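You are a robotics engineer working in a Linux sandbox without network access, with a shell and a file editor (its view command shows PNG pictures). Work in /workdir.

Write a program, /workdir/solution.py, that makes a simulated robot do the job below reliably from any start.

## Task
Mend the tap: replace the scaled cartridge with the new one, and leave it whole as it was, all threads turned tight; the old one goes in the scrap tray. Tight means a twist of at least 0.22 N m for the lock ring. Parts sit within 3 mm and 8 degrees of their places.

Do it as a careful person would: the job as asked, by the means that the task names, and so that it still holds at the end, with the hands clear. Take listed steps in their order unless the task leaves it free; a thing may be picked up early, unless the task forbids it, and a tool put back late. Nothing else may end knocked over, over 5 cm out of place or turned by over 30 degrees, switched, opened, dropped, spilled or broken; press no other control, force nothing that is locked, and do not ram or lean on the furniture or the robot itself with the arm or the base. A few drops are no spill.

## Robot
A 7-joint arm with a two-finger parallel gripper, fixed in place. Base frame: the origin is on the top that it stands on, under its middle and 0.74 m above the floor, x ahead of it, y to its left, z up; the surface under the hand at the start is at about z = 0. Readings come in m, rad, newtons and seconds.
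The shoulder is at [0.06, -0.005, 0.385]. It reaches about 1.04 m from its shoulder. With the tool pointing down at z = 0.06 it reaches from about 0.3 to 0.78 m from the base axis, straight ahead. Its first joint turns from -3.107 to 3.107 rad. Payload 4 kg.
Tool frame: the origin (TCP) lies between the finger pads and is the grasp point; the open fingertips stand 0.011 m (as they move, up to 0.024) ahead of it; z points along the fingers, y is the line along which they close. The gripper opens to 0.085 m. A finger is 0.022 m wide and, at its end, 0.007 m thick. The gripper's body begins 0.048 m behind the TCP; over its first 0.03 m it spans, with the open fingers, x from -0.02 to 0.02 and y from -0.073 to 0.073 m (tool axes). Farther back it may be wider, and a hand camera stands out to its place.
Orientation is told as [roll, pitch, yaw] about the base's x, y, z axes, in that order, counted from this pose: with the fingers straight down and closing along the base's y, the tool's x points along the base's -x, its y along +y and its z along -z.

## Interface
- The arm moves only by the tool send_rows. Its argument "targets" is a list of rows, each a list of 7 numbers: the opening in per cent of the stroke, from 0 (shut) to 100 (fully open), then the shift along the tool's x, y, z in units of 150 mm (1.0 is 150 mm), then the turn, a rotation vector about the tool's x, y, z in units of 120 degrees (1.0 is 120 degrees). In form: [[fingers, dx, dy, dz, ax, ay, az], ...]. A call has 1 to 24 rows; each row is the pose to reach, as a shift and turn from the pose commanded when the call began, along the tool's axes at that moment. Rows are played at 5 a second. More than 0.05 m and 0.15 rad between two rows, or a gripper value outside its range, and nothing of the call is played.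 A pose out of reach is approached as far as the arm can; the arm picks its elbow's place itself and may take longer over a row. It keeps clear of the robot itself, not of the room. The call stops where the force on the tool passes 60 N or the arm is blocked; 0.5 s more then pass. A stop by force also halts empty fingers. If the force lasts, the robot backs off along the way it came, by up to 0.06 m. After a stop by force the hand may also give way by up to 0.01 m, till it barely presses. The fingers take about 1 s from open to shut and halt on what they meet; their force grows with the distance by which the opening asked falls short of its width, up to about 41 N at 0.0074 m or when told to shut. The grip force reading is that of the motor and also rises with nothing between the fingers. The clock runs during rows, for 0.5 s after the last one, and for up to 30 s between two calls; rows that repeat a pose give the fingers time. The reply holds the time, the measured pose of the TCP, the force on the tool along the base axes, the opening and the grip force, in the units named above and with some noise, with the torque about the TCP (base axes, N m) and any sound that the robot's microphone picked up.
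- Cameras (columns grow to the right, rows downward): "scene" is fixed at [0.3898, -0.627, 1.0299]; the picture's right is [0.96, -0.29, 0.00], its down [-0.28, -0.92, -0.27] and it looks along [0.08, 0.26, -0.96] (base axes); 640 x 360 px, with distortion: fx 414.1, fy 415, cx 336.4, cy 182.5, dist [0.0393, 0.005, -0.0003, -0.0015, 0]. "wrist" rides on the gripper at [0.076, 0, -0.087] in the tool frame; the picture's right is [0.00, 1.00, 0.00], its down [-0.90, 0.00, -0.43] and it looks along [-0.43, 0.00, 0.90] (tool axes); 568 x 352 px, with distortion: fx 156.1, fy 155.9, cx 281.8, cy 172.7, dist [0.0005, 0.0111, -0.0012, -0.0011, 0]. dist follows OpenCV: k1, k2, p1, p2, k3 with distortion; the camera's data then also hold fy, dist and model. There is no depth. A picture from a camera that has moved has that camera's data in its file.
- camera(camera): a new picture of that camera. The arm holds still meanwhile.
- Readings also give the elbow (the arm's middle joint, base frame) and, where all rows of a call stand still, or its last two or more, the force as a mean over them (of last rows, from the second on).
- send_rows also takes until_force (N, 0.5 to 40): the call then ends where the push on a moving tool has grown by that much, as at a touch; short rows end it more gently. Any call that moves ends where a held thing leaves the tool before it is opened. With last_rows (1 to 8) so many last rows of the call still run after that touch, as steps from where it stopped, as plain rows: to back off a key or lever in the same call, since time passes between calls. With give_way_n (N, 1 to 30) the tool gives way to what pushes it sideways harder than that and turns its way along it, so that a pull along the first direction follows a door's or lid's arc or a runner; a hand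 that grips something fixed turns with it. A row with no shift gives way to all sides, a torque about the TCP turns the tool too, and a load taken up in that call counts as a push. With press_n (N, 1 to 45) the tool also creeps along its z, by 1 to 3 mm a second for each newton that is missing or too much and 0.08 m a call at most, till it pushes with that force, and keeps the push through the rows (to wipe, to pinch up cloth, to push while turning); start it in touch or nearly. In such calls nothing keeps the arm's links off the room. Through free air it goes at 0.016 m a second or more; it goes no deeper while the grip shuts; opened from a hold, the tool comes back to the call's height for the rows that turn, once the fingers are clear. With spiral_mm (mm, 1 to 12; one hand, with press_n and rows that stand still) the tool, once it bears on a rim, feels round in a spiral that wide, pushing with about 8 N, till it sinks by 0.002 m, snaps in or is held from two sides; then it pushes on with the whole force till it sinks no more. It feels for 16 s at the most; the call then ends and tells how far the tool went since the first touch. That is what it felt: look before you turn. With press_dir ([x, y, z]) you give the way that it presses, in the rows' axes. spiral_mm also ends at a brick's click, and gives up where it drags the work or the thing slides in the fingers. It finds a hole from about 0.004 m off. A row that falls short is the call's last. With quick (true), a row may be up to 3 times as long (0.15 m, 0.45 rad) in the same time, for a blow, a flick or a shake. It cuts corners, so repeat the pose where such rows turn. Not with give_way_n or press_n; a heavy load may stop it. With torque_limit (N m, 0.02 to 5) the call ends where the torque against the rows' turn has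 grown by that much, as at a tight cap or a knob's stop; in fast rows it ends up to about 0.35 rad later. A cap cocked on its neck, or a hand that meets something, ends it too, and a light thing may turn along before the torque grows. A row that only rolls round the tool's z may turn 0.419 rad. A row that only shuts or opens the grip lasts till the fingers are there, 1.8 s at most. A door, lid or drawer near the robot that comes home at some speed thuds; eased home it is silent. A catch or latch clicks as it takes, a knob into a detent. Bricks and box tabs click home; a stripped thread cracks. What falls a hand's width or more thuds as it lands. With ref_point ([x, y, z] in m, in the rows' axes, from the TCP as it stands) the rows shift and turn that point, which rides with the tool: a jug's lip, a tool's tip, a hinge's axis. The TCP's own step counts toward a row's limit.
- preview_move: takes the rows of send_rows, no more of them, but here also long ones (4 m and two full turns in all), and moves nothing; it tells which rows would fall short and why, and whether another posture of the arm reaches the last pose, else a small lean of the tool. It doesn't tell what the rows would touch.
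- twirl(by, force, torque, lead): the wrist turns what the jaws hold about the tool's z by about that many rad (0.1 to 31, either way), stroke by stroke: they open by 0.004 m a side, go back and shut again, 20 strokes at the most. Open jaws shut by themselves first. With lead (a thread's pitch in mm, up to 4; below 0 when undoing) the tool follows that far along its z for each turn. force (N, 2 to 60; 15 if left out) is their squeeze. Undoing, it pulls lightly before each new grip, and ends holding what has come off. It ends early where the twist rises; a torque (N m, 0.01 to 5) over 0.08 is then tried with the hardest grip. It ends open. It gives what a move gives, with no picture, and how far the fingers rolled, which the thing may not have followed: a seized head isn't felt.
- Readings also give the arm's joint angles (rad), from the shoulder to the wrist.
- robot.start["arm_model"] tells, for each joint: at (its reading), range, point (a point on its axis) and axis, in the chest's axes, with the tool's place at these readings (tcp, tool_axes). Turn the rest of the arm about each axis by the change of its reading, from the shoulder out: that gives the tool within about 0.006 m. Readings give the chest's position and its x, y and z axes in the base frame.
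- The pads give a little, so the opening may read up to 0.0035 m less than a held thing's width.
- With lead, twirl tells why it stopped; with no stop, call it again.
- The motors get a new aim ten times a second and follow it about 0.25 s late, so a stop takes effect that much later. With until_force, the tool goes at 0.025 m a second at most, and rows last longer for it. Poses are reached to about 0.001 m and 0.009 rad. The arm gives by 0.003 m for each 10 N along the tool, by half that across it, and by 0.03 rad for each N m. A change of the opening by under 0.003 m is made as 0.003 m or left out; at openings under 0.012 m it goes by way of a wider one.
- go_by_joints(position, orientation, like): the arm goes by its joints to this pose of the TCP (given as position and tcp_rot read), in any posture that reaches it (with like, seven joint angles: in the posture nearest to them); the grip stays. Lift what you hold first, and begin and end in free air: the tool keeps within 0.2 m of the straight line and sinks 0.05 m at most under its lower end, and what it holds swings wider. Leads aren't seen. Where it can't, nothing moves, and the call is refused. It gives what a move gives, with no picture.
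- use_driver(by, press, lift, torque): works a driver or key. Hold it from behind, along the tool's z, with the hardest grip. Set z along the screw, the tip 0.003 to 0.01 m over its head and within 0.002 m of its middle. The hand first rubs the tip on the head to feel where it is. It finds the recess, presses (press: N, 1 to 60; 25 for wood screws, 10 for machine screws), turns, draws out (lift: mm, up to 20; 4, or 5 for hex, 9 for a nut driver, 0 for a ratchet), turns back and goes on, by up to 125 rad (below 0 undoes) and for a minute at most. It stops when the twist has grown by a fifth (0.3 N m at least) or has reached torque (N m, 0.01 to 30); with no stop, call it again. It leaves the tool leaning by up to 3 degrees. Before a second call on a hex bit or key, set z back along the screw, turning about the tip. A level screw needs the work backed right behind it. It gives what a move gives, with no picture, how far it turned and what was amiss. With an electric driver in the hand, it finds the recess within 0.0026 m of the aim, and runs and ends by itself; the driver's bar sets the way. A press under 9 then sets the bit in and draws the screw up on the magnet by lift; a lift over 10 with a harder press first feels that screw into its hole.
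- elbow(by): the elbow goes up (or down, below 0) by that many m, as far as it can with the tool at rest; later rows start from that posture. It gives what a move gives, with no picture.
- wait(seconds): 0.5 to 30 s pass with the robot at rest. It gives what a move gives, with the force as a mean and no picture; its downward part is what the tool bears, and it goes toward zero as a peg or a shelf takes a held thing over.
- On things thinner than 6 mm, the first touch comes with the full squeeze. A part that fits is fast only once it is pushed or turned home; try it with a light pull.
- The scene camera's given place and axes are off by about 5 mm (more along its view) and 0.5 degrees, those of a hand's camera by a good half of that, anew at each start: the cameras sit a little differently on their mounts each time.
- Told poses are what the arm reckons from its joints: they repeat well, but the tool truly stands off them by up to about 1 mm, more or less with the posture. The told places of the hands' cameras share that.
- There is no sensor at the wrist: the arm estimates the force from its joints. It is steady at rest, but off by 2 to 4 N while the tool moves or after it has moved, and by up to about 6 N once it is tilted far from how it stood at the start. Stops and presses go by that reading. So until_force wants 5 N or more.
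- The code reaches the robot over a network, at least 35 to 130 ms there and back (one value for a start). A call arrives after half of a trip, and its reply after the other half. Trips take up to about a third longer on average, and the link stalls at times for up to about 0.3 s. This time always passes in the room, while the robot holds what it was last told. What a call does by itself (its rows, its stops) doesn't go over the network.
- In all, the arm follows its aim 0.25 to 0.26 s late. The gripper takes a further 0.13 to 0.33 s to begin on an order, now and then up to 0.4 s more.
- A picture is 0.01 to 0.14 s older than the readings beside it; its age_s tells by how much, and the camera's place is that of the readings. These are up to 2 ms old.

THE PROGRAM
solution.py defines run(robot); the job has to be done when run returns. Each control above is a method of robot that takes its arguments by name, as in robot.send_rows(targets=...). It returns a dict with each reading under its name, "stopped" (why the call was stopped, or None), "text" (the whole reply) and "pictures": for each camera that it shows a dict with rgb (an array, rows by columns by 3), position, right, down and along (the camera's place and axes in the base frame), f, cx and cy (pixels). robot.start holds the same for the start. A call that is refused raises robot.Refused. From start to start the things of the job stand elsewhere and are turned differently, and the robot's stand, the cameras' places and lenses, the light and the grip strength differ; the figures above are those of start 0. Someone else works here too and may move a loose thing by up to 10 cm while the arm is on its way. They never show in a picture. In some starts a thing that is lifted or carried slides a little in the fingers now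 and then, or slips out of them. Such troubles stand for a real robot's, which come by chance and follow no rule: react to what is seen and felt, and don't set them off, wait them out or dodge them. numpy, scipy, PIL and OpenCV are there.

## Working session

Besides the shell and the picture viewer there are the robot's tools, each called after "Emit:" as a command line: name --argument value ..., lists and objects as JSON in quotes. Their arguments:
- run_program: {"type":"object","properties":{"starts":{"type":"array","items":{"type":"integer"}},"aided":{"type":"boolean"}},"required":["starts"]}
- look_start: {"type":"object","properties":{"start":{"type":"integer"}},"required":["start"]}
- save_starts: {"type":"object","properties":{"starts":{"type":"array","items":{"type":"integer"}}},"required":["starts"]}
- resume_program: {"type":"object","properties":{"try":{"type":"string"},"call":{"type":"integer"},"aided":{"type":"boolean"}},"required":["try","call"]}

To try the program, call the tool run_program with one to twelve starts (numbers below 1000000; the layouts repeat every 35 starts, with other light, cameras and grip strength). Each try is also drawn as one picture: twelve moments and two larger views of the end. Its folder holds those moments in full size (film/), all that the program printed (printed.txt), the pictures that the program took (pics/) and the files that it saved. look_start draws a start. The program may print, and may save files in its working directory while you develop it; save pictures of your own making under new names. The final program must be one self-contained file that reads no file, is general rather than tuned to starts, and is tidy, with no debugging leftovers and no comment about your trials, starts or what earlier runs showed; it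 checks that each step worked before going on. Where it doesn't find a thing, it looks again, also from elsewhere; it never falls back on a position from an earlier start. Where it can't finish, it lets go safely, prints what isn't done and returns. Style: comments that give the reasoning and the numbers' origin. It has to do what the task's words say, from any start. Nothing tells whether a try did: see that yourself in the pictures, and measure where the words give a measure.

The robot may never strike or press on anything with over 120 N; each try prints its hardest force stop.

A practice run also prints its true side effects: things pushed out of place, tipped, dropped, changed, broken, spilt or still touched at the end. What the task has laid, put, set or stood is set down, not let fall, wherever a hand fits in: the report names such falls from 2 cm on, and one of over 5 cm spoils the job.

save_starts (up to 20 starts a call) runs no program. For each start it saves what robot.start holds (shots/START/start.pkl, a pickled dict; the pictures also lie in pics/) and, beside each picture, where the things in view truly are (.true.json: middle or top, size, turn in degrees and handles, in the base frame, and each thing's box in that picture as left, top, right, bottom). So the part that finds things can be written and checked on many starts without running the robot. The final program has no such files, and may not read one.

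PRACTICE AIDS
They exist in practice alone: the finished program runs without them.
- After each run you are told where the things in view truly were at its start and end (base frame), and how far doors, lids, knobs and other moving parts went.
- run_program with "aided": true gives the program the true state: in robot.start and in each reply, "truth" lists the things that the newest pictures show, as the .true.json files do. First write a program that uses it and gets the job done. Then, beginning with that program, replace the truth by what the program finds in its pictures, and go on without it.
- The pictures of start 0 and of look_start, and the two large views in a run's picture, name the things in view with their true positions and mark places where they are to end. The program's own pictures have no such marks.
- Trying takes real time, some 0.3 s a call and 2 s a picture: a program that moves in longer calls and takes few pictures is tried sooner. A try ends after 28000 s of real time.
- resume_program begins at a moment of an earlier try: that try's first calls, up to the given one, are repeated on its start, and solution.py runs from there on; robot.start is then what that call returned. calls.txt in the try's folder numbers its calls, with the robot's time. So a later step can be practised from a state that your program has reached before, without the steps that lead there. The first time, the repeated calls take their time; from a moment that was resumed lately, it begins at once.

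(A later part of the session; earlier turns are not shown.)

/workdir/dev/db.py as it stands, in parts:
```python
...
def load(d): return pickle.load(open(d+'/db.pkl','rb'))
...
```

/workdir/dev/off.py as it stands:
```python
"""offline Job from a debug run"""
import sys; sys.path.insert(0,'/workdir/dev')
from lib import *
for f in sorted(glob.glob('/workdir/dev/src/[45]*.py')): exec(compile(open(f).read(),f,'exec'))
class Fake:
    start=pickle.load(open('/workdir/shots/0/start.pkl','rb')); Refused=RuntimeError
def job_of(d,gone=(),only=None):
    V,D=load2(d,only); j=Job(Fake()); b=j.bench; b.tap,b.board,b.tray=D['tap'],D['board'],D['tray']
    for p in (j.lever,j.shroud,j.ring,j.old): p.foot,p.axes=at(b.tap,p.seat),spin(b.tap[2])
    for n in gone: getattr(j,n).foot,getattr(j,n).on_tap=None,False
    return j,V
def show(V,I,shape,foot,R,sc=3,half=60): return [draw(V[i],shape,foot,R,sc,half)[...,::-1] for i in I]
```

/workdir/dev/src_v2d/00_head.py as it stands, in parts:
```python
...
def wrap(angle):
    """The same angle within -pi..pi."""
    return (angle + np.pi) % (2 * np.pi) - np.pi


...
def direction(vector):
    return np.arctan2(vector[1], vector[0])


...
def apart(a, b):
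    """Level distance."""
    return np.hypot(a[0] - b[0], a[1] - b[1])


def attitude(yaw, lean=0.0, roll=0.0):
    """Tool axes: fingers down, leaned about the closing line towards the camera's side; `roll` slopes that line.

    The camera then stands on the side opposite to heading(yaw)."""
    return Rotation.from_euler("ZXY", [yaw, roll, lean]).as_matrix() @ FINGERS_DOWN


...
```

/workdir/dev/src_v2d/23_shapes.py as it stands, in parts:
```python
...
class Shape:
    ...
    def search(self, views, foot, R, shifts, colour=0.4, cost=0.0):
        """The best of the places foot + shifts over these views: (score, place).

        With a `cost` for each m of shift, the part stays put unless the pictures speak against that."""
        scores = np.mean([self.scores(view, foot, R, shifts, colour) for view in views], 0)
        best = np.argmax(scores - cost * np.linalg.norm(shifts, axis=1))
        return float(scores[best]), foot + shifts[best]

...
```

View /workdir/runs/045_start355/film.png

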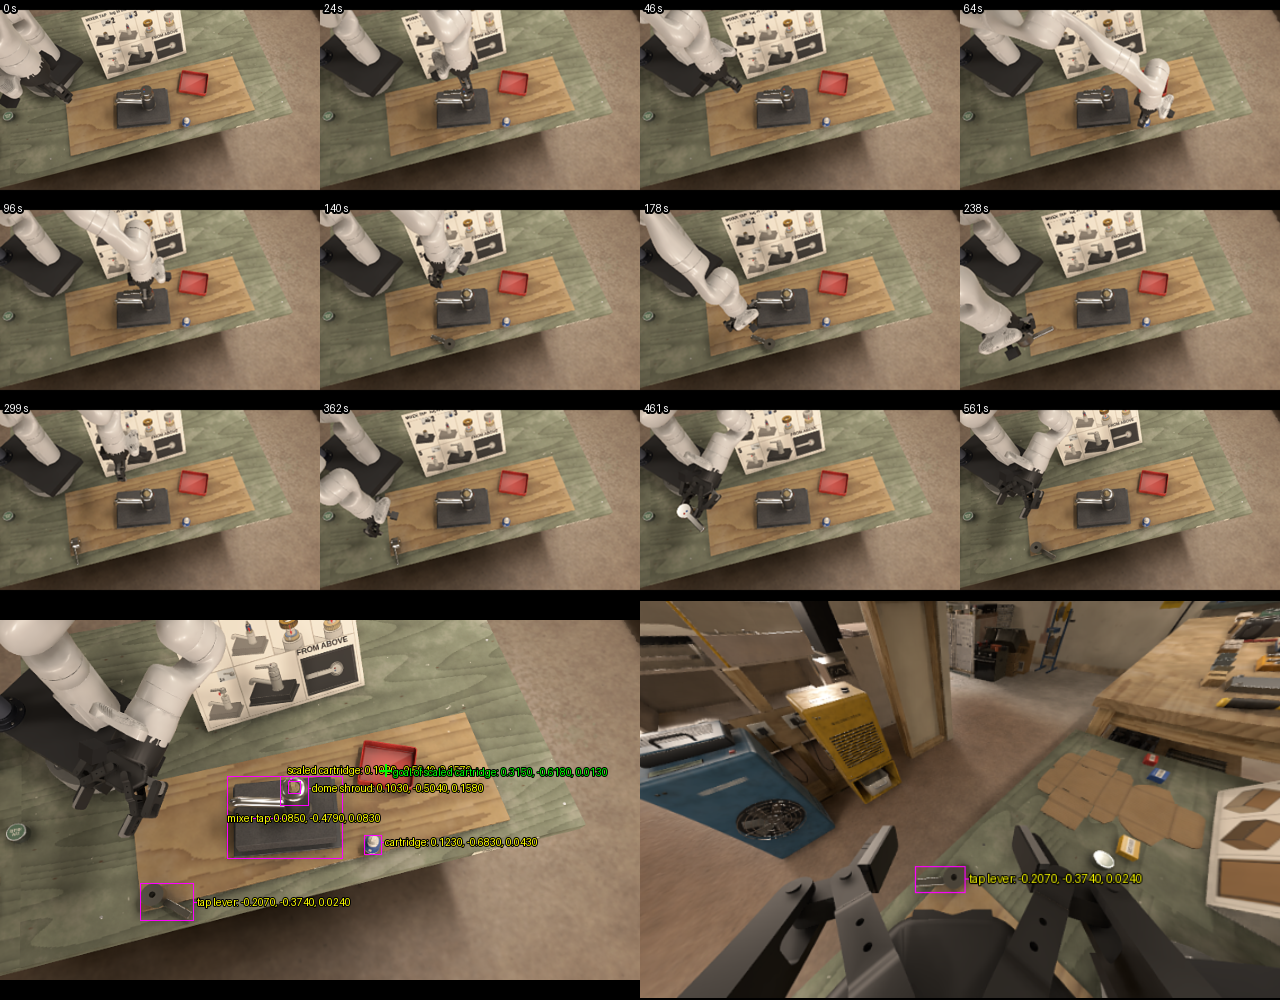

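```bash
cd /workdir && cat > dev/nat.py <<'EOF'
import glob,re,ast,pickle,os,numpy as np
names={'lever':'tap lever','shroud':'dome shroud','lock ring':'lock ring','new cartridge':'cartridge','scaled cartridge':'scaled cartridge'}
n=0;runs=set()
for f in sorted(glob.glob('runs/*/log.txt')):
    if int(f.split('/')[1][:3])<28 or not os.path.exists(f.replace('log.txt','db2.pkl')): continue
    n+=1
    L=open(f).read().splitlines();d=None
    for i,l in enumerate(L):
        m=re.search(r'PRINT (.*?): the (.*?) slipped',l)
        if not m or any('INJECT' in x for x in L[i-4:i]): continue
        d=d or pickle.load(open(f.replace('log.txt','db2.pkl'),'rb'));tap=d['tap']
        c,s=np.cos(tap[2]),np.sin(tap[2]);M=np.array([[c,-s],[s,c]]);inner=np.sign((-tap[:2]@M)[1])
        last=[x for x in L[:i] if re.search(r' (grip|off|park|regard|tray|lower) ',x)][-1].split()
        q=None
        for l2 in L[i+1:]:
            m2=re.search(r'truth '+names[m.group(2)]+r' (\[.*?\]) \S+ (\d+)',l2)
            if m2: q=np.array(ast.literal_eval(m2.group(1)));break
            if ' grip ' in l2 or 'STEP' in l2: break
        runs.add(f)
        print(f.split('/')[1].replace('start',''),m.group(1)[:14].ljust(14),m.group(2)[:6].ljust(6),'after',last[2].ljust(6),'%2ds'%(int(l.split()[0])-int(last[0])),'' if q is None else '%5.2f %5.2f z%.3f t%s'%(*((q[:2]-tap[:2])@M*[1,inner]),q[2],m2.group(2)))
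print(n,len(runs))
EOF
python3 dev/nat.py
```

```text
028_0 take the lever lever  after park    2s  0.14 -0.03 z0.029 t174
028_5 take the lever lever  after park    2s  0.17 -0.01 z0.027 t88
028_7 put the scaled scaled after grip    2s  0.00 -0.00 z0.157 t0
028_7 screw the lock lock r after grip    2s -0.30 -0.12 z0.017 t0
029_5 put the new ca new ca after grip    2s  0.16 -0.07 z0.027 t90
032_1 snap the shrou shroud after grip    2s 
032_7 take the shrou shroud after park    8s -0.29 -0.12 z0.022 t180
032_7 take the shrou shroud after park    7s -0.24 -0.01 z0.022 t0
032_8 take the lock  lock r after grip   10s  0.00 -0.00 z0.167 t16
032_8 put the scaled scaled after grip    3s  0.11 -0.00 z0.028 t90
034_220 snap the lever lever  after grip    4s  0.25  0.04 z0.024 t180
034_220 snap the lever lever  after park    5s -0.31  0.21 z0.024 t0
034_220 snap the lever lever  after grip    4s -0.32  0.19 z0.024 t0
034_227 screw the lock lock r after grip    4s -0.33  0.03 z0.017 t0
034_233 put the scaled scaled after grip    3s -0.00 -0.00 z0.157 t0
034_233 put the new ca new ca after grip    4s  0.10 -0.12 z0.026 t90
034_234 put the new ca new ca after grip    3s  0.20 -0.01 z0.028 t90
035_309 take the lock  lock r after park    3s  0.03  0.06 z0.065 t0
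035_310 snap the lever lever  after grip    6s -0.24 -0.12 z0.024 t0
036_316 take the lever lever  after grip    3s -0.09 -0.01 z0.072 t0
037_322 screw the lock lock r after grip    1s -0.25 -0.11 z0.017 t0
037_322 screw the lock lock r after grip    1s -0.25 -0.11 z0.017 t0
037_323 take the lever lever  after park    2s -0.34  0.01 z0.024 t0
037_325 take the lever lever  after park    2s  0.15 -0.00 z0.024 t180
037_325 take the lever lever  after grip    3s  0.15  0.02 z0.024 t180
040_412 take the lever lever  after park    4s -0.27 -0.09 z0.027 t88
044_340 screw the lock lock r after grip    1s -0.11 -0.15 z0.017 t0
044_340 snap the shrou shroud after grip    9s -0.00  0.00 z0.160 t0
044_340 snap the lever lever  after grip    6s  0.71 -0.33 z-0.725 t180
044_344 take the lever lever  after park    2s -0.05 -0.02 z0.108 t73
044_344 take the lock  lock r after grip   10s  0.00 -0.00 z0.167 t15
044_344 screw the lock lock r after grip    2s  0.16 -0.06 z0.017 t0
044_346 put the scaled scaled after grip    4s  0.24 -0.21 z0.025 t90
045_351 take the shrou shroud after park    3s -0.18 -0.01 z0.022 t180
045_352 put the new ca new ca after grip    4s  0.04 -0.14 z0.043 t0
045_352 snap the lever lever  after grip    3s -0.27 -0.09 z0.024 t0
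045_355 stand down wha lever  after park   17s 
045_357 take the lever lever  after grip    4s  0.09  0.22 z0.022 t76
045_357 take the lever lever  after grip    4s  0.06  0.25 z0.015 t0
045_358 snap the lever lever  after grip    6s -0.23 -0.44 z-0.725 t180
112 26
```

```bash
cd /workdir && grep -l "was blocked" runs/0[34]*/log.txt; grep -l "found no way" runs/0[34]*/log.txt; cat > dev/boards.py <<'EOF'
import glob,pickle,os,numpy as np
out=[];leaf={}
for f in sorted(glob.glob('runs/0[34]*/db2.pkl')):
    d=pickle.load(open(f,'rb'));b=d['board'];T={}
    if b is None: continue
    for P in d['pics'][:25]:
        for t in P['truth'] or []: T.setdefault(t['name'],t)
    B=T.get('mixer tap kit board');Lf=T.get('mixer tap leaflet')
    if not B: continue
    y=np.radians(B['yaw']);M=np.array([[np.cos(y),-np.sin(y)],[np.sin(y),np.cos(y)]]);c=np.array(B['centre'][:2])
    e=(b[:2]-c)@M;out.append((abs(e[0]),abs(e[1]),f.split('/')[1]))
    if Lf:
        l=(np.array(Lf['centre'][:2])-c)@M;s=np.sign((-c@M)[1])
        leaf[tuple(np.round(c,2))]=(round(l[0]*s,2),round(l[1]*s,2),int((Lf['yaw']-B['yaw']+90)%180-90),round((-c@M)[0]*s,2),round((-c@M)[1]*s,2),Lf.get('size'))
out.sort(reverse=True);print(len(out));print([(round(a,3),round(b,3),n) for a,b,n in out[:10]])
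for k,v in sorted(leaf.items(),key=lambda kv:kv[1][1]): print(*v)
EOF
python3 dev/boards.py; cat dev/src/21_coarse.py; sed -n 1,100p dev/src/24_rig.py | sed -n 28,100p
```

```text
runs/037_start323/log.txt
runs/045_start355/log.txt
runs/030_start12/log.txt
runs/038_start332/log.txt
runs/045_start355/log.txt
runs/045_start356/log.txt
95
[(np.float64(0.104), np.float64(0.0), '045_start351'), (np.float64(0.004), np.float64(0.001), '044_start344'), (np.float64(0.003), np.float64(0.001), '038_start338'), (np.float64(0.003), np.float64(0.0), '036_start311'), (np.float64(0.003), np.float64(0.001), '030_start14'), (np.float64(0.003), np.float64(0.0), '035_start307'), (np.float64(0.003), np.float64(0.001), '038_start339'), (np.float64(0.002), np.float64(0.0), '032_start1'), (np.float64(0.002), np.float64(0.001), '032_start14'), (np.float64(0.002), np.float64(0.003), '044_start348')]
0.06 0.28 0 -0.46 0.35 [0.42, 0.193, 0.265]
-0.03 0.29 2 -0.37 0.38 [0.42, 0.193, 0.265]
-0.04 0.29 4 -0.44 0.39 [0.42, 0.193, 0.265]
-0.02 0.3 9 -0.38 0.35 [0.42, 0.193, 0.265]
0.07 0.3 9 -0.31 0.28 [0.42, 0.193, 0.265]
-0.01 0.3 3 0.49 0.37 [0.42, 0.193, 0.265]
0.18 0.3 -4 -0.41 0.31 [0.42, 0.193, 0.265]
0.13 0.3 -3 -0.28 0.3 [0.42, 0.193, 0.265]
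0.01 0.3 1 -0.36 0.31 [0.42, 0.193, 0.265]
0.04 0.3 1 -0.42 0.27 [0.42, 0.193, 0.265]
-0.02 0.3 7 -0.48 0.26 [0.42, 0.193, 0.265]
0.11 0.31 -13 -0.26 0.32 [0.42, 0.193, 0.265]
0.01 0.31 10 0.48 0.4 [0.42, 0.193, 0.265]
0.09 0.32 9 -0.37 0.33 [0.42, 0.193, 0.265]
0.05 0.32 0 -0.34 0.32 [0.42, 0.193, 0.265]
0.01 0.32 4 0.5 0.37 [0.42, 0.193, 0.265]
0.1 0.32 -1 -0.36 0.38 [0.42, 0.193, 0.265]
0.03 0.33 9 -0.41 0.39 [0.42, 0.193, 0.265]
0.11 0.33 -3 -0.3 0.31 [0.42, 0.193, 0.265]
0.02 0.33 12 -0.37 0.31 [0.42, 0.193, 0.265]
0.11 0.33 2 -0.36 0.39 [0.42, 0.193, 0.265]
0.09 0.33 7 -0.42 0.32 [0.42, 0.193, 0.265]
0.12 0.34 18 -0.39 0.38 [0.42, 0.193, 0.265]
0.09 0.34 6 -0.31 0.31 [0.42, 0.193, 0.265]
0.08 0.34 14 -0.35 0.34 [0.42, 0.193, 0.265]
0.07 0.34 -7 -0.49 0.27 [0.42, 0.193, 0.265]
0.01 0.35 10 -0.48 0.32 [0.42, 0.193, 0.265]
0.08 0.35 -13 -0.38 0.32 [0.42, 0.193, 0.265]
0.0 0.35 18 -0.4 0.31 [0.42, 0.193, 0.265]
0.12 0.35 -7 -0.42 0.31 [0.42, 0.193, 0.265]
0.04 0.35 -11 -0.4 0.36 [0.42, 0.193, 0.265]
0.1 0.36 3 -0.4 0.38 [0.42, 0.193, 0.265]
0.07 0.36 -8 -0.41 0.31 [0.42, 0.193, 0.265]
0.11 0.36 -11 -0.4 0.39 [0.42, 0.193, 0.265]


def warmth(rgb):
    """ln(red / blue): about 0.6 on the board's wood, 0.25 on the bench, 0.1 on the plinth."""
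    return np.log((rgb[..., 0] + 6) / (rgb[..., 2] + 6))


def redness(rgb):
    """ln(red / green): above 0.5 in the tray, about 0.22 on the board, 0 on the bench."""
    return np.log((rgb[..., 0] + 6) / (rgb[..., 1] + 6))


def best_box(field, seen, places, half, yaws, band, allowed=True):
    """The rectangle whose inner band stands highest above its outer band in a plan's `field`.

    Only the difference counts, so a colour cast drops out. Gives (difference, middle, yaw)."""
    pitch = places[1, 0, 0] - places[0, 0, 0]
    reach = int((np.hypot(*half) + band) / pitch) + 1
    x, y = np.mgrid[-reach:reach + 1, -reach:reach + 1] * pitch
    seen = seen.astype(np.float32)
    known = (field * seen).astype(np.float32)

    def mean(mask):
        kernel = (mask / mask.sum()).astype(np.float32)
        share = cv2.filter2D(seen, -1, kernel, borderType=cv2.BORDER_CONSTANT)
        return cv2.filter2D(known, -1, kernel, borderType=cv2.BORDER_CONSTANT) / np.maximum(share, 0.01), share

    best = (-np.inf, None, None)
    for yaw in yaws:
        c, s = heading(yaw)
        out = np.maximum(abs(c * x + s * y) - half[0], abs(c * y - s * x) - half[1])
        (inner, share_in), (outer, share_out) = mean((out < 0) & (out > -band)), mean((out > 0) & (out < band))
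        score = np.where((share_in > 0.6) & (share_out > 0.4) & allowed, inner - outer, -np.inf)
        i = np.unravel_index(np.argmax(score), score.shape)
        if score[i] > best[0]:
            best = (float(score[i]), places[i], yaw)
    return best


def on_board(places, board, margin=0.0):
    return np.all(abs((places - board[:2]) @ spin(board[2])[:2, :2]) < BOARD_HALF + margin, -1)


def rough_board(view):
    """(x, y, yaw) of the wooden board within the arm's reach, or None.

    The board stands some 0.3 above the bench in this field, other things by 0.15 at most."""
    centre, yaws = np.zeros(2), np.radians(np.arange(0, 180, 5))
    for half, pitch, within in ((1.3, 0.012, 0.85), (0.55, 0.005, 0.05)):
        rgb, seen, places = view.plan(centre, half, BOARD_Z, pitch)
        field = np.clip(redness(rgb) + 0.5 * warmth(rgb), 0, 0.7)
        near = np.linalg.norm(places - centre, axis=-1) < within
        score, centre, yaw = best_box(field, seen, places, BOARD_HALF, yaws, 0.03, near)
        if score < 0.17:
            return None
        yaws = yaw + np.radians(np.arange(-5, 5.1, 1))
    return np.r_[centre, yaw]


def rough_plinth(view, board):
    """(x, y, yaw up to half a turn) of the grey plinth, some 0.45 colder and darker than the wood."""
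    rgb, seen, places = view.plan(board[:2], 0.6, 0.03, 0.005)
    field = -np.minimum(warmth(rgb), 0.75) - 0.25 * np.log(np.clip(rgb.mean(-1), 50, 150))
    score, middle, yaw = best_box(field, seen & (redness(rgb) < 0.5), places, PLINTH_HALF,
                                  np.radians(np.arange(0, 180, 4)), 0.035, on_board(places, board, -0.05))
    return np.r_[middle, yaw] if score > 0.28 else None


def rough_tray(view, board):
    """(x, y, yaw) of the red tray, some 0.3 redder than the wood."""
    rgb, seen, places = view.plan(board[:2], 0.6, 0.022, 0.005)
    score, middle, yaw = best_box(np.clip(redness(rgb), 0.25, 0.6), seen, places, TRAY_HALF,
                                  np.radians(np.arange(0, 180, 10)), 0.03, on_board(places, board, 0.05))
    return np.r_[middle, yaw] if score > 0.17 else None
    def misses(self, pose):
        return np.sum((self.view.project(at(pose, 0) + self.points @ spin(pose[2]).T) - self.pixels) * self.normals, 1)


def plinth_outline(view, tap, reach):
    return Outline(view, tap, PLINTH_X, PLINTH_EDGES, 0.006, (0.5, 0.0, -0.5), reach)


def board_outline(view, board, reach):
    return Outline(view, board, 0.0, BOARD_EDGES, 0.02, (-1.3, 1.0, 0.3), reach)


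def fit_plinth(view, tap):
    """The tap's (x, y, yaw) from its plinth in one view, or None; of some 130 edge points 75 or more agree."""
    for reach in (6, 3, 2):
        outline, last = plinth_outline(view, tap, reach), tap
        tap = least_squares(lambda pose: np.r_[damped(outline.misses(pose), reach / 4), (pose - last) / 0.01],
                            tap, x_scale=0.001).x
    return tap if np.sum(abs(outline.misses(tap)) < 0.7) > 40 else None


class Rig:
    """Where the hand's camera really sits. Its told place is off by some 3 mm, the job needs under 1."""

    def __init__(self, view, p, R):
        self.place = (view.told_origin - p) @ R     # as told, in the tool's axes
        self.axes = view.told_axes @ R
        self.offset = np.zeros(3)                   # between told camera and told TCP, in the base's axes
        self.mount = np.zeros(6)                    # true against told: shift and turn in the camera's axes

    def apply(self, view, opening):
        origin, R = view.told_origin - self.offset, view.told_axes.T @ self.axes
        view.hand = origin - R @ self.place, R, opening
        view.origin = origin + self.mount[:3] @ view.told_axes
        view.axes = Rotation.from_rotvec(self.mount[3:]).as_matrix() @ view.told_axes
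        return view

    def calibrate(self, shots, tap, board):
        """From (view, TCP, tool axes) all round the whole tap: the mount, then (tap, board) as x, y, yaw.

        The dots close by fix the camera's shift, the plinth and the board further off its turn."""
        views = [view for view, _, _ in shots]
        design = np.concatenate([np.column_stack([R, np.eye(3)[:, :2]]) for _, _, R in shots])
        told = np.linalg.lstsq(design, np.concatenate([view.told_origin - p for view, p, _ in shots]), rcond=None)[0]
        self.place, self.offset = told[:3], at(told[3:], 0)
        self.axes = Rotation.from_matrix([view.told_axes @ R for view, _, R in shots]).mean().as_matrix()
        dots = []
        for view in views:
            score, *pair = find_dots(self.apply(view, STROKE), tap[:2], 0.02, HUB_Z)
            if score > DOTS_CLEAR:
                dots.append((view, view.project(np.array([at(dot, HUB_Z) for dot in pair]))))
        if len(dots) < 3:
            return None

        def dot_misses(pose):
            both = at(pose, HUB_Z) + np.array([[*DOTS, 0], [DOTS[0], -DOTS[1], 0]]) @ spin(pose[2]).T
            return np.concatenate([(view.project(both) - pixels).ravel() for view, pixels in dots])

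        def misses(x):
            self.mount = x[:6]
            for view in views:
                self.apply(view, STROKE)
            edges = [plinth.misses(x[6:9]) for plinth in plinths] + [rim.misses(x[9:]) for rim in rims]
            return np.r_[damped(np.concatenate(edges), reach / 4), 5 * dot_misses(x[6:9]), x[:3] / 0.006, x[3:6] / 0.01]

        x = np.r_[self.mount, tap, board]
        for reach in (6, 4, 2, 2):
            plinths = [plinth_outline(view, x[6:9], reach) for view in views]
            rims = [board_outline(view, x[9:], reach) for view in views]
            x = least_squares(misses, x, x_scale=0.001, max_nfev=8).x
            misses(x)
        say('cal', x[:3] * 1000, np.degrees(x[3:6]), self.offset * 1000, x[6:9], 'dots', len(dots), dot_misses(x[6:9]).std())  #D
        return (x[6:9], x[9:]) if np.sqrt(np.mean(dot_misses(x[6:9]) ** 2)) < 0.6 else None
```

```bash
cd /workdir && grep -E "glimpse|survey|cal " runs/045_start351/log.txt | cut -c1-200; python3 - <<'EOF'
import pickle,cv2,numpy as np
d=pickle.load(open('runs/045_start351/db2.pkl','rb'))
ims=[cv2.imdecode(P['rgb'],1)[...,::-1] for P in d['pics'][:4]]
print([ (i.shape,P['cam']) for i,P in zip(ims,d['pics'])])
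ims=[cv2.resize(i,(568,352)) for i in ims]
cv2.imwrite('pics/z.png',np.vstack([np.hstack(ims[:2]),np.hstack(ims[2:4])]))
EOF
grep -B6 -A3 "was blocked" runs/037_start323/log.txt | grep -v truth | cut -c1-180 | head -14;  grep -h -B4 -m1 "found no way" runs/030_start12/log.txt runs/038_start332/log.txt | grep -v truth | cut -c1-180
```

```text
0 #0 glimpse [ 0.031  -0.492   2.3387] [ 0.041  -0.512   2.1642]
5 #1 survey [-0.036  -0.415   2.3387] [ 0.049  -0.505   2.1642] 0.2
29 #6 cal [ 0.394  -0.0207 -1.8613] [-0.0765 -0.1419 -0.1726] [-0.202   1.2872  0.    ] [ 0.0639 -0.5345 -1.0012] dots 5 0.11058981985407607
[((352, 568, 3), 'wrist'), ((352, 568, 3), 'wrist'), ((352, 568, 3), 'wrist'), ((352, 568, 3), 'wrist')]
552 #71 inspect shroud [-0.1921 -0.3892  0.0225] 0.024 score 0.64 middle [-0.1919 -0.3916  0.0362] tilt 89
552 #71 pick_up shroud width 0.056 lean -0.37 roll 0.0 winding -1.78 room 0.0346
573 #71 grip shroud 0.0547 33.4
576 #71    away [0. 0. 1.] True [0.28 1.18 0.02 0.  ]
576 #71 park shroud [-0.2079 -0.3735  0.0265] lean 1.18 winding -1.73 room 0.002
582 #71 leaned [-1.3  1.7  1.   1.2 -0.1  1.3 -2.1] [0.1828, -0.4, 0.3439]
585 #71   !stopped stopped in row 15: the arm was blocked (forearm on something outside); the commanded pose is now the measured one
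585 #71 stand shroud True 7.3
586 #71 held_back -0.003 -1.0
600 #71 swing [-1.2  1.2  1.2  1.2  0.1  1.6 -1.9] [-2.1  0.5  0.1  1.5 -0.   1.2  0. ]
174 #29 park lever [-0.2863 -0.3161  0.0364] lean 1.2 winding 0.81 room 0.086
186 #29 leaned [-2.4  1.6  0.8  2.  -2.1  2.1  3.1] [-0.2691, -0.2631, 0.377]
190 #29 stand lever True 1.5
192 #29   !short [-0.2893, -0.3163, 0.0392]
196 #29 PRINT take the lever off: it found no way there; nothing moved
--
416 #52    away [0. 0. 1.] True [0.1  1.15 0.03 0.  ]
416 #52 park lever [ 0.0566 -0.4939  0.0392] lean 1.15 winding 1.6 room 0.125
425 #52 leaned [-2.3  1.5 -0.5  1.2 -0.4  1.2  2.4] [-0.2381, -0.2951, 0.4191]
428 #52 stand lever True -0.0
435 #52 PRINT take the lever off: it found no way there; nothing moved
```

View /workdir/pics/z.png

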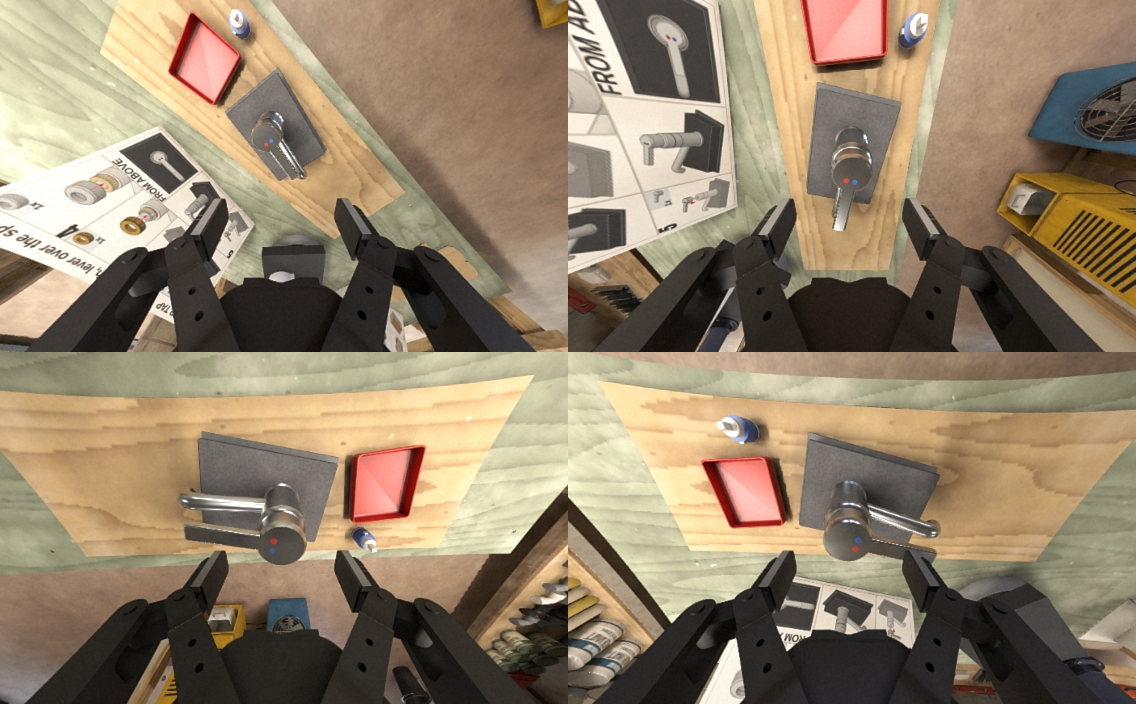

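```bash
cd /workdir && cat dev/cases.py | head -40; cat > dev/elb.py <<'EOF'
import glob,re,sys,numpy as np
sys.path.insert(0,'/workdir');import solution as S
sh=np.array([0.06,-0.005,0.385]);rows=[]
for f in sorted(glob.glob('runs/0[34]*/log.txt')):
    if int(f[5:8])<35: continue
    L=[l for l in open(f) if not re.search('truth|carry|swing|flip|stopped',l)]
    for a,b in zip(L,L[1:]):
        m=re.search(r'park .*?\[(.*?)\] lean (\S+) winding (\S+)',a);k=re.search(r'leaned \[(.*?)\] \[(.*?)\]',b)
        if not(m and k): continue
        p=np.array(m.group(1).split(),float);w=float(m.group(3));R=S.attitude(S.direction(p-sh)+np.pi+w,float(m.group(2)))
        wr=p-0.3096*R[:,2];e=np.array(eval(k.group(2)));q=np.array(k.group(1).split(),float)
        rows.append((w,S.apart(p,sh),S.apart(wr,sh),wr[2],S.wrap(S.direction(wr-sh)-S.direction(p-sh)),S.wrap(S.direction(e-sh)-S.direction(wr-sh)),e[2],np.linalg.norm(e-sh),np.linalg.norm(e-wr),q[5]))
print('wind r rw zw  w-p e-w ze  upper fore j6')
for r in sorted(rows)[::2]: print(' '.join('%5.2f'%x for x in r))
EOF
OMP_NUM_THREADS=1 python3 dev/elb.py
```

```text
"""collect logged inspections that have a truth near the place looked at -> dev/cases.pkl (pictures included)"""
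import re,glob,pickle,numpy as np
NM={'lever':'tap lever','shroud':'dome shroud','lock':'lock ring','scaled':'scaled cartridge','new':'cartridge'}
out=[]
for d in sorted(glob.glob('/workdir/runs/0[2-9][0-9]_start*')):
    if int(d.split('/')[-1][:3])<32: continue
    try: L=open(d+'/log.txt').read().splitlines(); D=pickle.load(open(d+'/db2.pkl','rb'))
    except Exception: continue
    seen=set()
    for l in L:
        w=l.split()
        if len(w)>3 and w[2]=='inspect':
            n=int(w[1][1:]); x=[float(v) for v in re.findall(r'-?\d+\.?\d*',' '.join(w[3:]))]
            P=D['pics'][n-4:n]; T=[t for p in P for t in (p['truth'] or []) if t['name']==NM[w[3]] and 'centre' in t]
            if not P[0]['truth']: continue
            T=T[-1] if T else None
            key=(w[3],tuple(np.round(x[:2],2)),T and round(T["tilt"]/10),x[4]>.42)
            if key in seen: continue
            seen.add(key)
            others={t['name']:t for p in P for t in p['truth'] if 'centre' in t}
            out.append(dict(run=d.split('/')[-1],n=n,part=w[3],near=np.array(x[:3]),half=x[3],score=x[4],T=T,others=others,pics=P,rig=D['rig'],tap=D['tap'],board=D['board'],tray=D['tray']))
pickle.dump(out,open('/workdir/dev/cases.pkl','wb'))
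import collections
def here(c): return c['T'] is not None and np.abs(np.array(c['T']['centre'])-c['near']).max()<c['half']+(.03 if c['part']=='lever' else .003)
print(collections.Counter((c['part'],here(c) and round(c['T']['tilt']/45)*45) for c in out))
wind r rw zw  w-p e-w ze  upper fore j6
-2.41  0.36  0.61  0.14  0.32  0.31  0.36  0.42  0.33  1.80
-2.40  0.39  0.62  0.17  0.31  0.31  0.36  0.42  0.33  1.80
-2.38  0.36  0.60  0.14  0.34  0.34  0.35  0.42  0.33  1.70
-2.34  0.37  0.61  0.14  0.35  0.33  0.34  0.42  0.33  1.80
-2.29  0.40  0.62  0.17  0.35  0.35  0.34  0.42  0.33  1.80
-2.28  0.40  0.62  0.17  0.35  0.28  0.38  0.42  0.33  1.70
-2.19  0.37  0.59  0.17  0.40  0.41  0.36  0.42  0.33  1.60
-1.85  0.49  0.63  0.15  0.45  0.32  0.33  0.42  0.32  1.50
-1.76  0.51  0.63  0.14  0.47  0.31  0.33  0.43  0.32  1.50
-1.75  0.52  0.64  0.14  0.46  0.28  0.33  0.42  0.32  1.50
-1.59  0.47  0.56  0.20  0.55  0.45  0.39  0.42  0.32  1.20
-1.56  0.42  0.50  0.17  0.59  0.58  0.34  0.42  0.32  1.10
-1.52  0.45  0.52  0.16  0.57  0.54  0.35  0.42  0.33  1.00
-1.48  0.45  0.51  0.17  0.59  0.56  0.35  0.42  0.33  1.00
-1.36  0.46  0.49  0.17  0.60  0.60  0.33  0.43  0.32  0.80
-1.27  0.47  0.47  0.17  0.61  0.69  0.26  0.43  0.32  0.80
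-0.99  0.36  0.31  0.16  0.86  0.76  0.35  0.42  0.34  0.30
-0.98  0.38  0.33  0.14  0.83  0.75  0.36  0.42  0.36  0.30
-0.98  0.38  0.33  0.14  0.83  0.76  0.36  0.42  0.36  0.30
-0.98  0.38  0.33  0.14  0.83  0.77  0.36  0.42  0.36  0.30
-0.98  0.38  0.33  0.14  0.83  0.78  0.34  0.42  0.35  0.30
-0.98  0.38  0.33  0.14  0.83  0.78  0.33  0.42  0.35  0.30
-0.96  0.55  0.45  0.18  0.53  0.62  0.36  0.43  0.32  0.30
-0.80  0.41  0.29  0.16  0.77  0.76  0.32  0.42  0.32 -0.00
 1.15  0.46  0.43  0.17 -0.64 -0.25  0.48  0.42  0.33  0.90
 1.23  0.61  0.58  0.17 -0.47 -0.48  0.31  0.42  0.32  0.90
 1.43  0.63  0.66  0.17 -0.45 -0.29  0.31  0.42  0.32  1.30
 1.45  0.39  0.46  0.14 -0.68 -0.60  0.33  0.42  0.32  0.90
 1.60  0.49  0.57  0.17 -0.52 -0.28  0.42  0.42  0.33  1.20
 1.76  0.50  0.62  0.15 -0.47 -0.36  0.32  0.42  0.33  1.40
 1.86  0.46  0.61  0.16 -0.46 -0.40  0.33  0.42  0.32  1.50
```

```bash
cd /workdir && head -c 1500 dev/q6.py; echo ----; head -c 1700 dev/q3.py; echo ----; head -c 1200 dev/q2.py; nproc
```

```text
"""lever cases: q6.py half ; prints score, error to truth"""
exec(open('/workdir/dev/q3.py').read().split("if __name__")[0])
H=float(sys.argv[1])
for c in C:
    if c['part']!='lever' or c['T'] is None: continue
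    d=np.linalg.norm(np.array(c['T']['centre'])-c['near'])
    if c['half']==.036 and d>.08: continue
    if d>.1 and hash(c['n'])%3: continue
    j,part,views=setup(c); s,f,R=how_it_lies(part,views,c['near'],max(H,c['half']) if c['half']!=.036 else .036,j.bench)
    e=np.linalg.norm(f+R@[-.032,0,.015]-c['T']['centre'])*1000
    print(c['run'][1:3]+c['run'][9:],c['n'],f'd{d*1000:.0f} T{c["T"]["tilt"]} g{np.degrees(np.arccos(R[2,2])):.0f} e{e:.0f} {c["score"]} {s:.2f}',flush=True)
----
"""offline how_it_lies on logged cases: q3.py part [mintilt maxtilt]"""
exec(open('/workdir/dev/off.py').read())
import lib; _DBG=lib._DBG; lib.say=lambda *a:None
C=pickle.load(open('/workdir/dev/cases.pkl','rb'))
def here(c): return c['T'] is not None and np.abs(np.array(c['T']['centre'])-c['near']).max()<c['half']+(.03 if c['part']=='lever' else .003)
AT={'lever':'lever','shroud':'shroud','lock':'ring','scaled':'old','new':'new'}
NM={'lever':'tap lever','shroud':'dome shroud','ring':'lock ring','old':'scaled cartridge','new':'cartridge'}
def setup(c):
    j=Job(Fake()); b=j.bench; b.tap,b.board,b.tray=c['tap'],c['board'],c['tray']
    for a,n in NM.items():
        p=getattr(j,a); t=c['others'].get(n); p.on_tap=False
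        if t and t['tilt']<5 and np.hypot(*(np.array(t['centre'][:2])-b.tap[:2]))<(.04 if a=='lever' else .01): p.foot,p.axes,p.on_tap=at(b.tap,p.seat),spin(b.tap[2]),True
    rig=Rig.__new__(Rig); rig.__dict__.update(c['rig']); views=[]
    for P in c['pics']:
        P=dict(P); P['rgb']=cv2.imdecode(P['rgb'],1); views.append(rig.apply(View(P),P['opening']))
    return j,getattr(j,AT[c['part']]),views
if __name__=='__main__':
    lo,hi=(map(float,sys.argv[2:4]) if len(sys.argv)>3 else (-2,181)); ims=[]
    for c in C:
        tt=c['T']['tilt'] if here(c) else -1
        if c['part']!=sys.argv[1] or not lo<=tt<=hi: continue
        j,part,views=setup(c)
        s,f,R=how_it_lies(part,views,c['near'],c['half'],j.bench)
        flip=max([p[0] for p in _DBG[1:] if p[2][:,2]@R[:,2]<-.8]+[0]); other=max([p[0] for p in _DBG[1:] if abs(p[2][:,2]@R[:,2])<.9]+[0])
        e=np.linalg.norm(f+R@[-.032*bool(part.handle),0,part.height/2]-c['T']['centre'])*1000 if tt>=0 ----
exec(open('/workdir/dev/off.py').read())
import lib; _DBG=lib._DBG
j,V=job_of('/workdir/runs/032_start18',gone=('lever','shroud','ring'),only=range(50,62))
ims=[]
for I,near in (([50,51,52,53],[-0.037,-0.36,0.033]),([58,59,60,61],[-0.04,-0.367,0.033])):
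    views=[V[i] for i in I]
    s,f,R=how_it_lies(j.ring,views,np.array(near),0.024,j.bench.blocks(but=j.ring))
    print(s,f,R[:,2]); print([(round(p[0],2),p[2][:,2].round(2)) for p in _DBG[1:]])
    ims+=[i[...,::-1] for i in show(V,I,RING,f,R,3,45)]
grid(ims,4)
2
```

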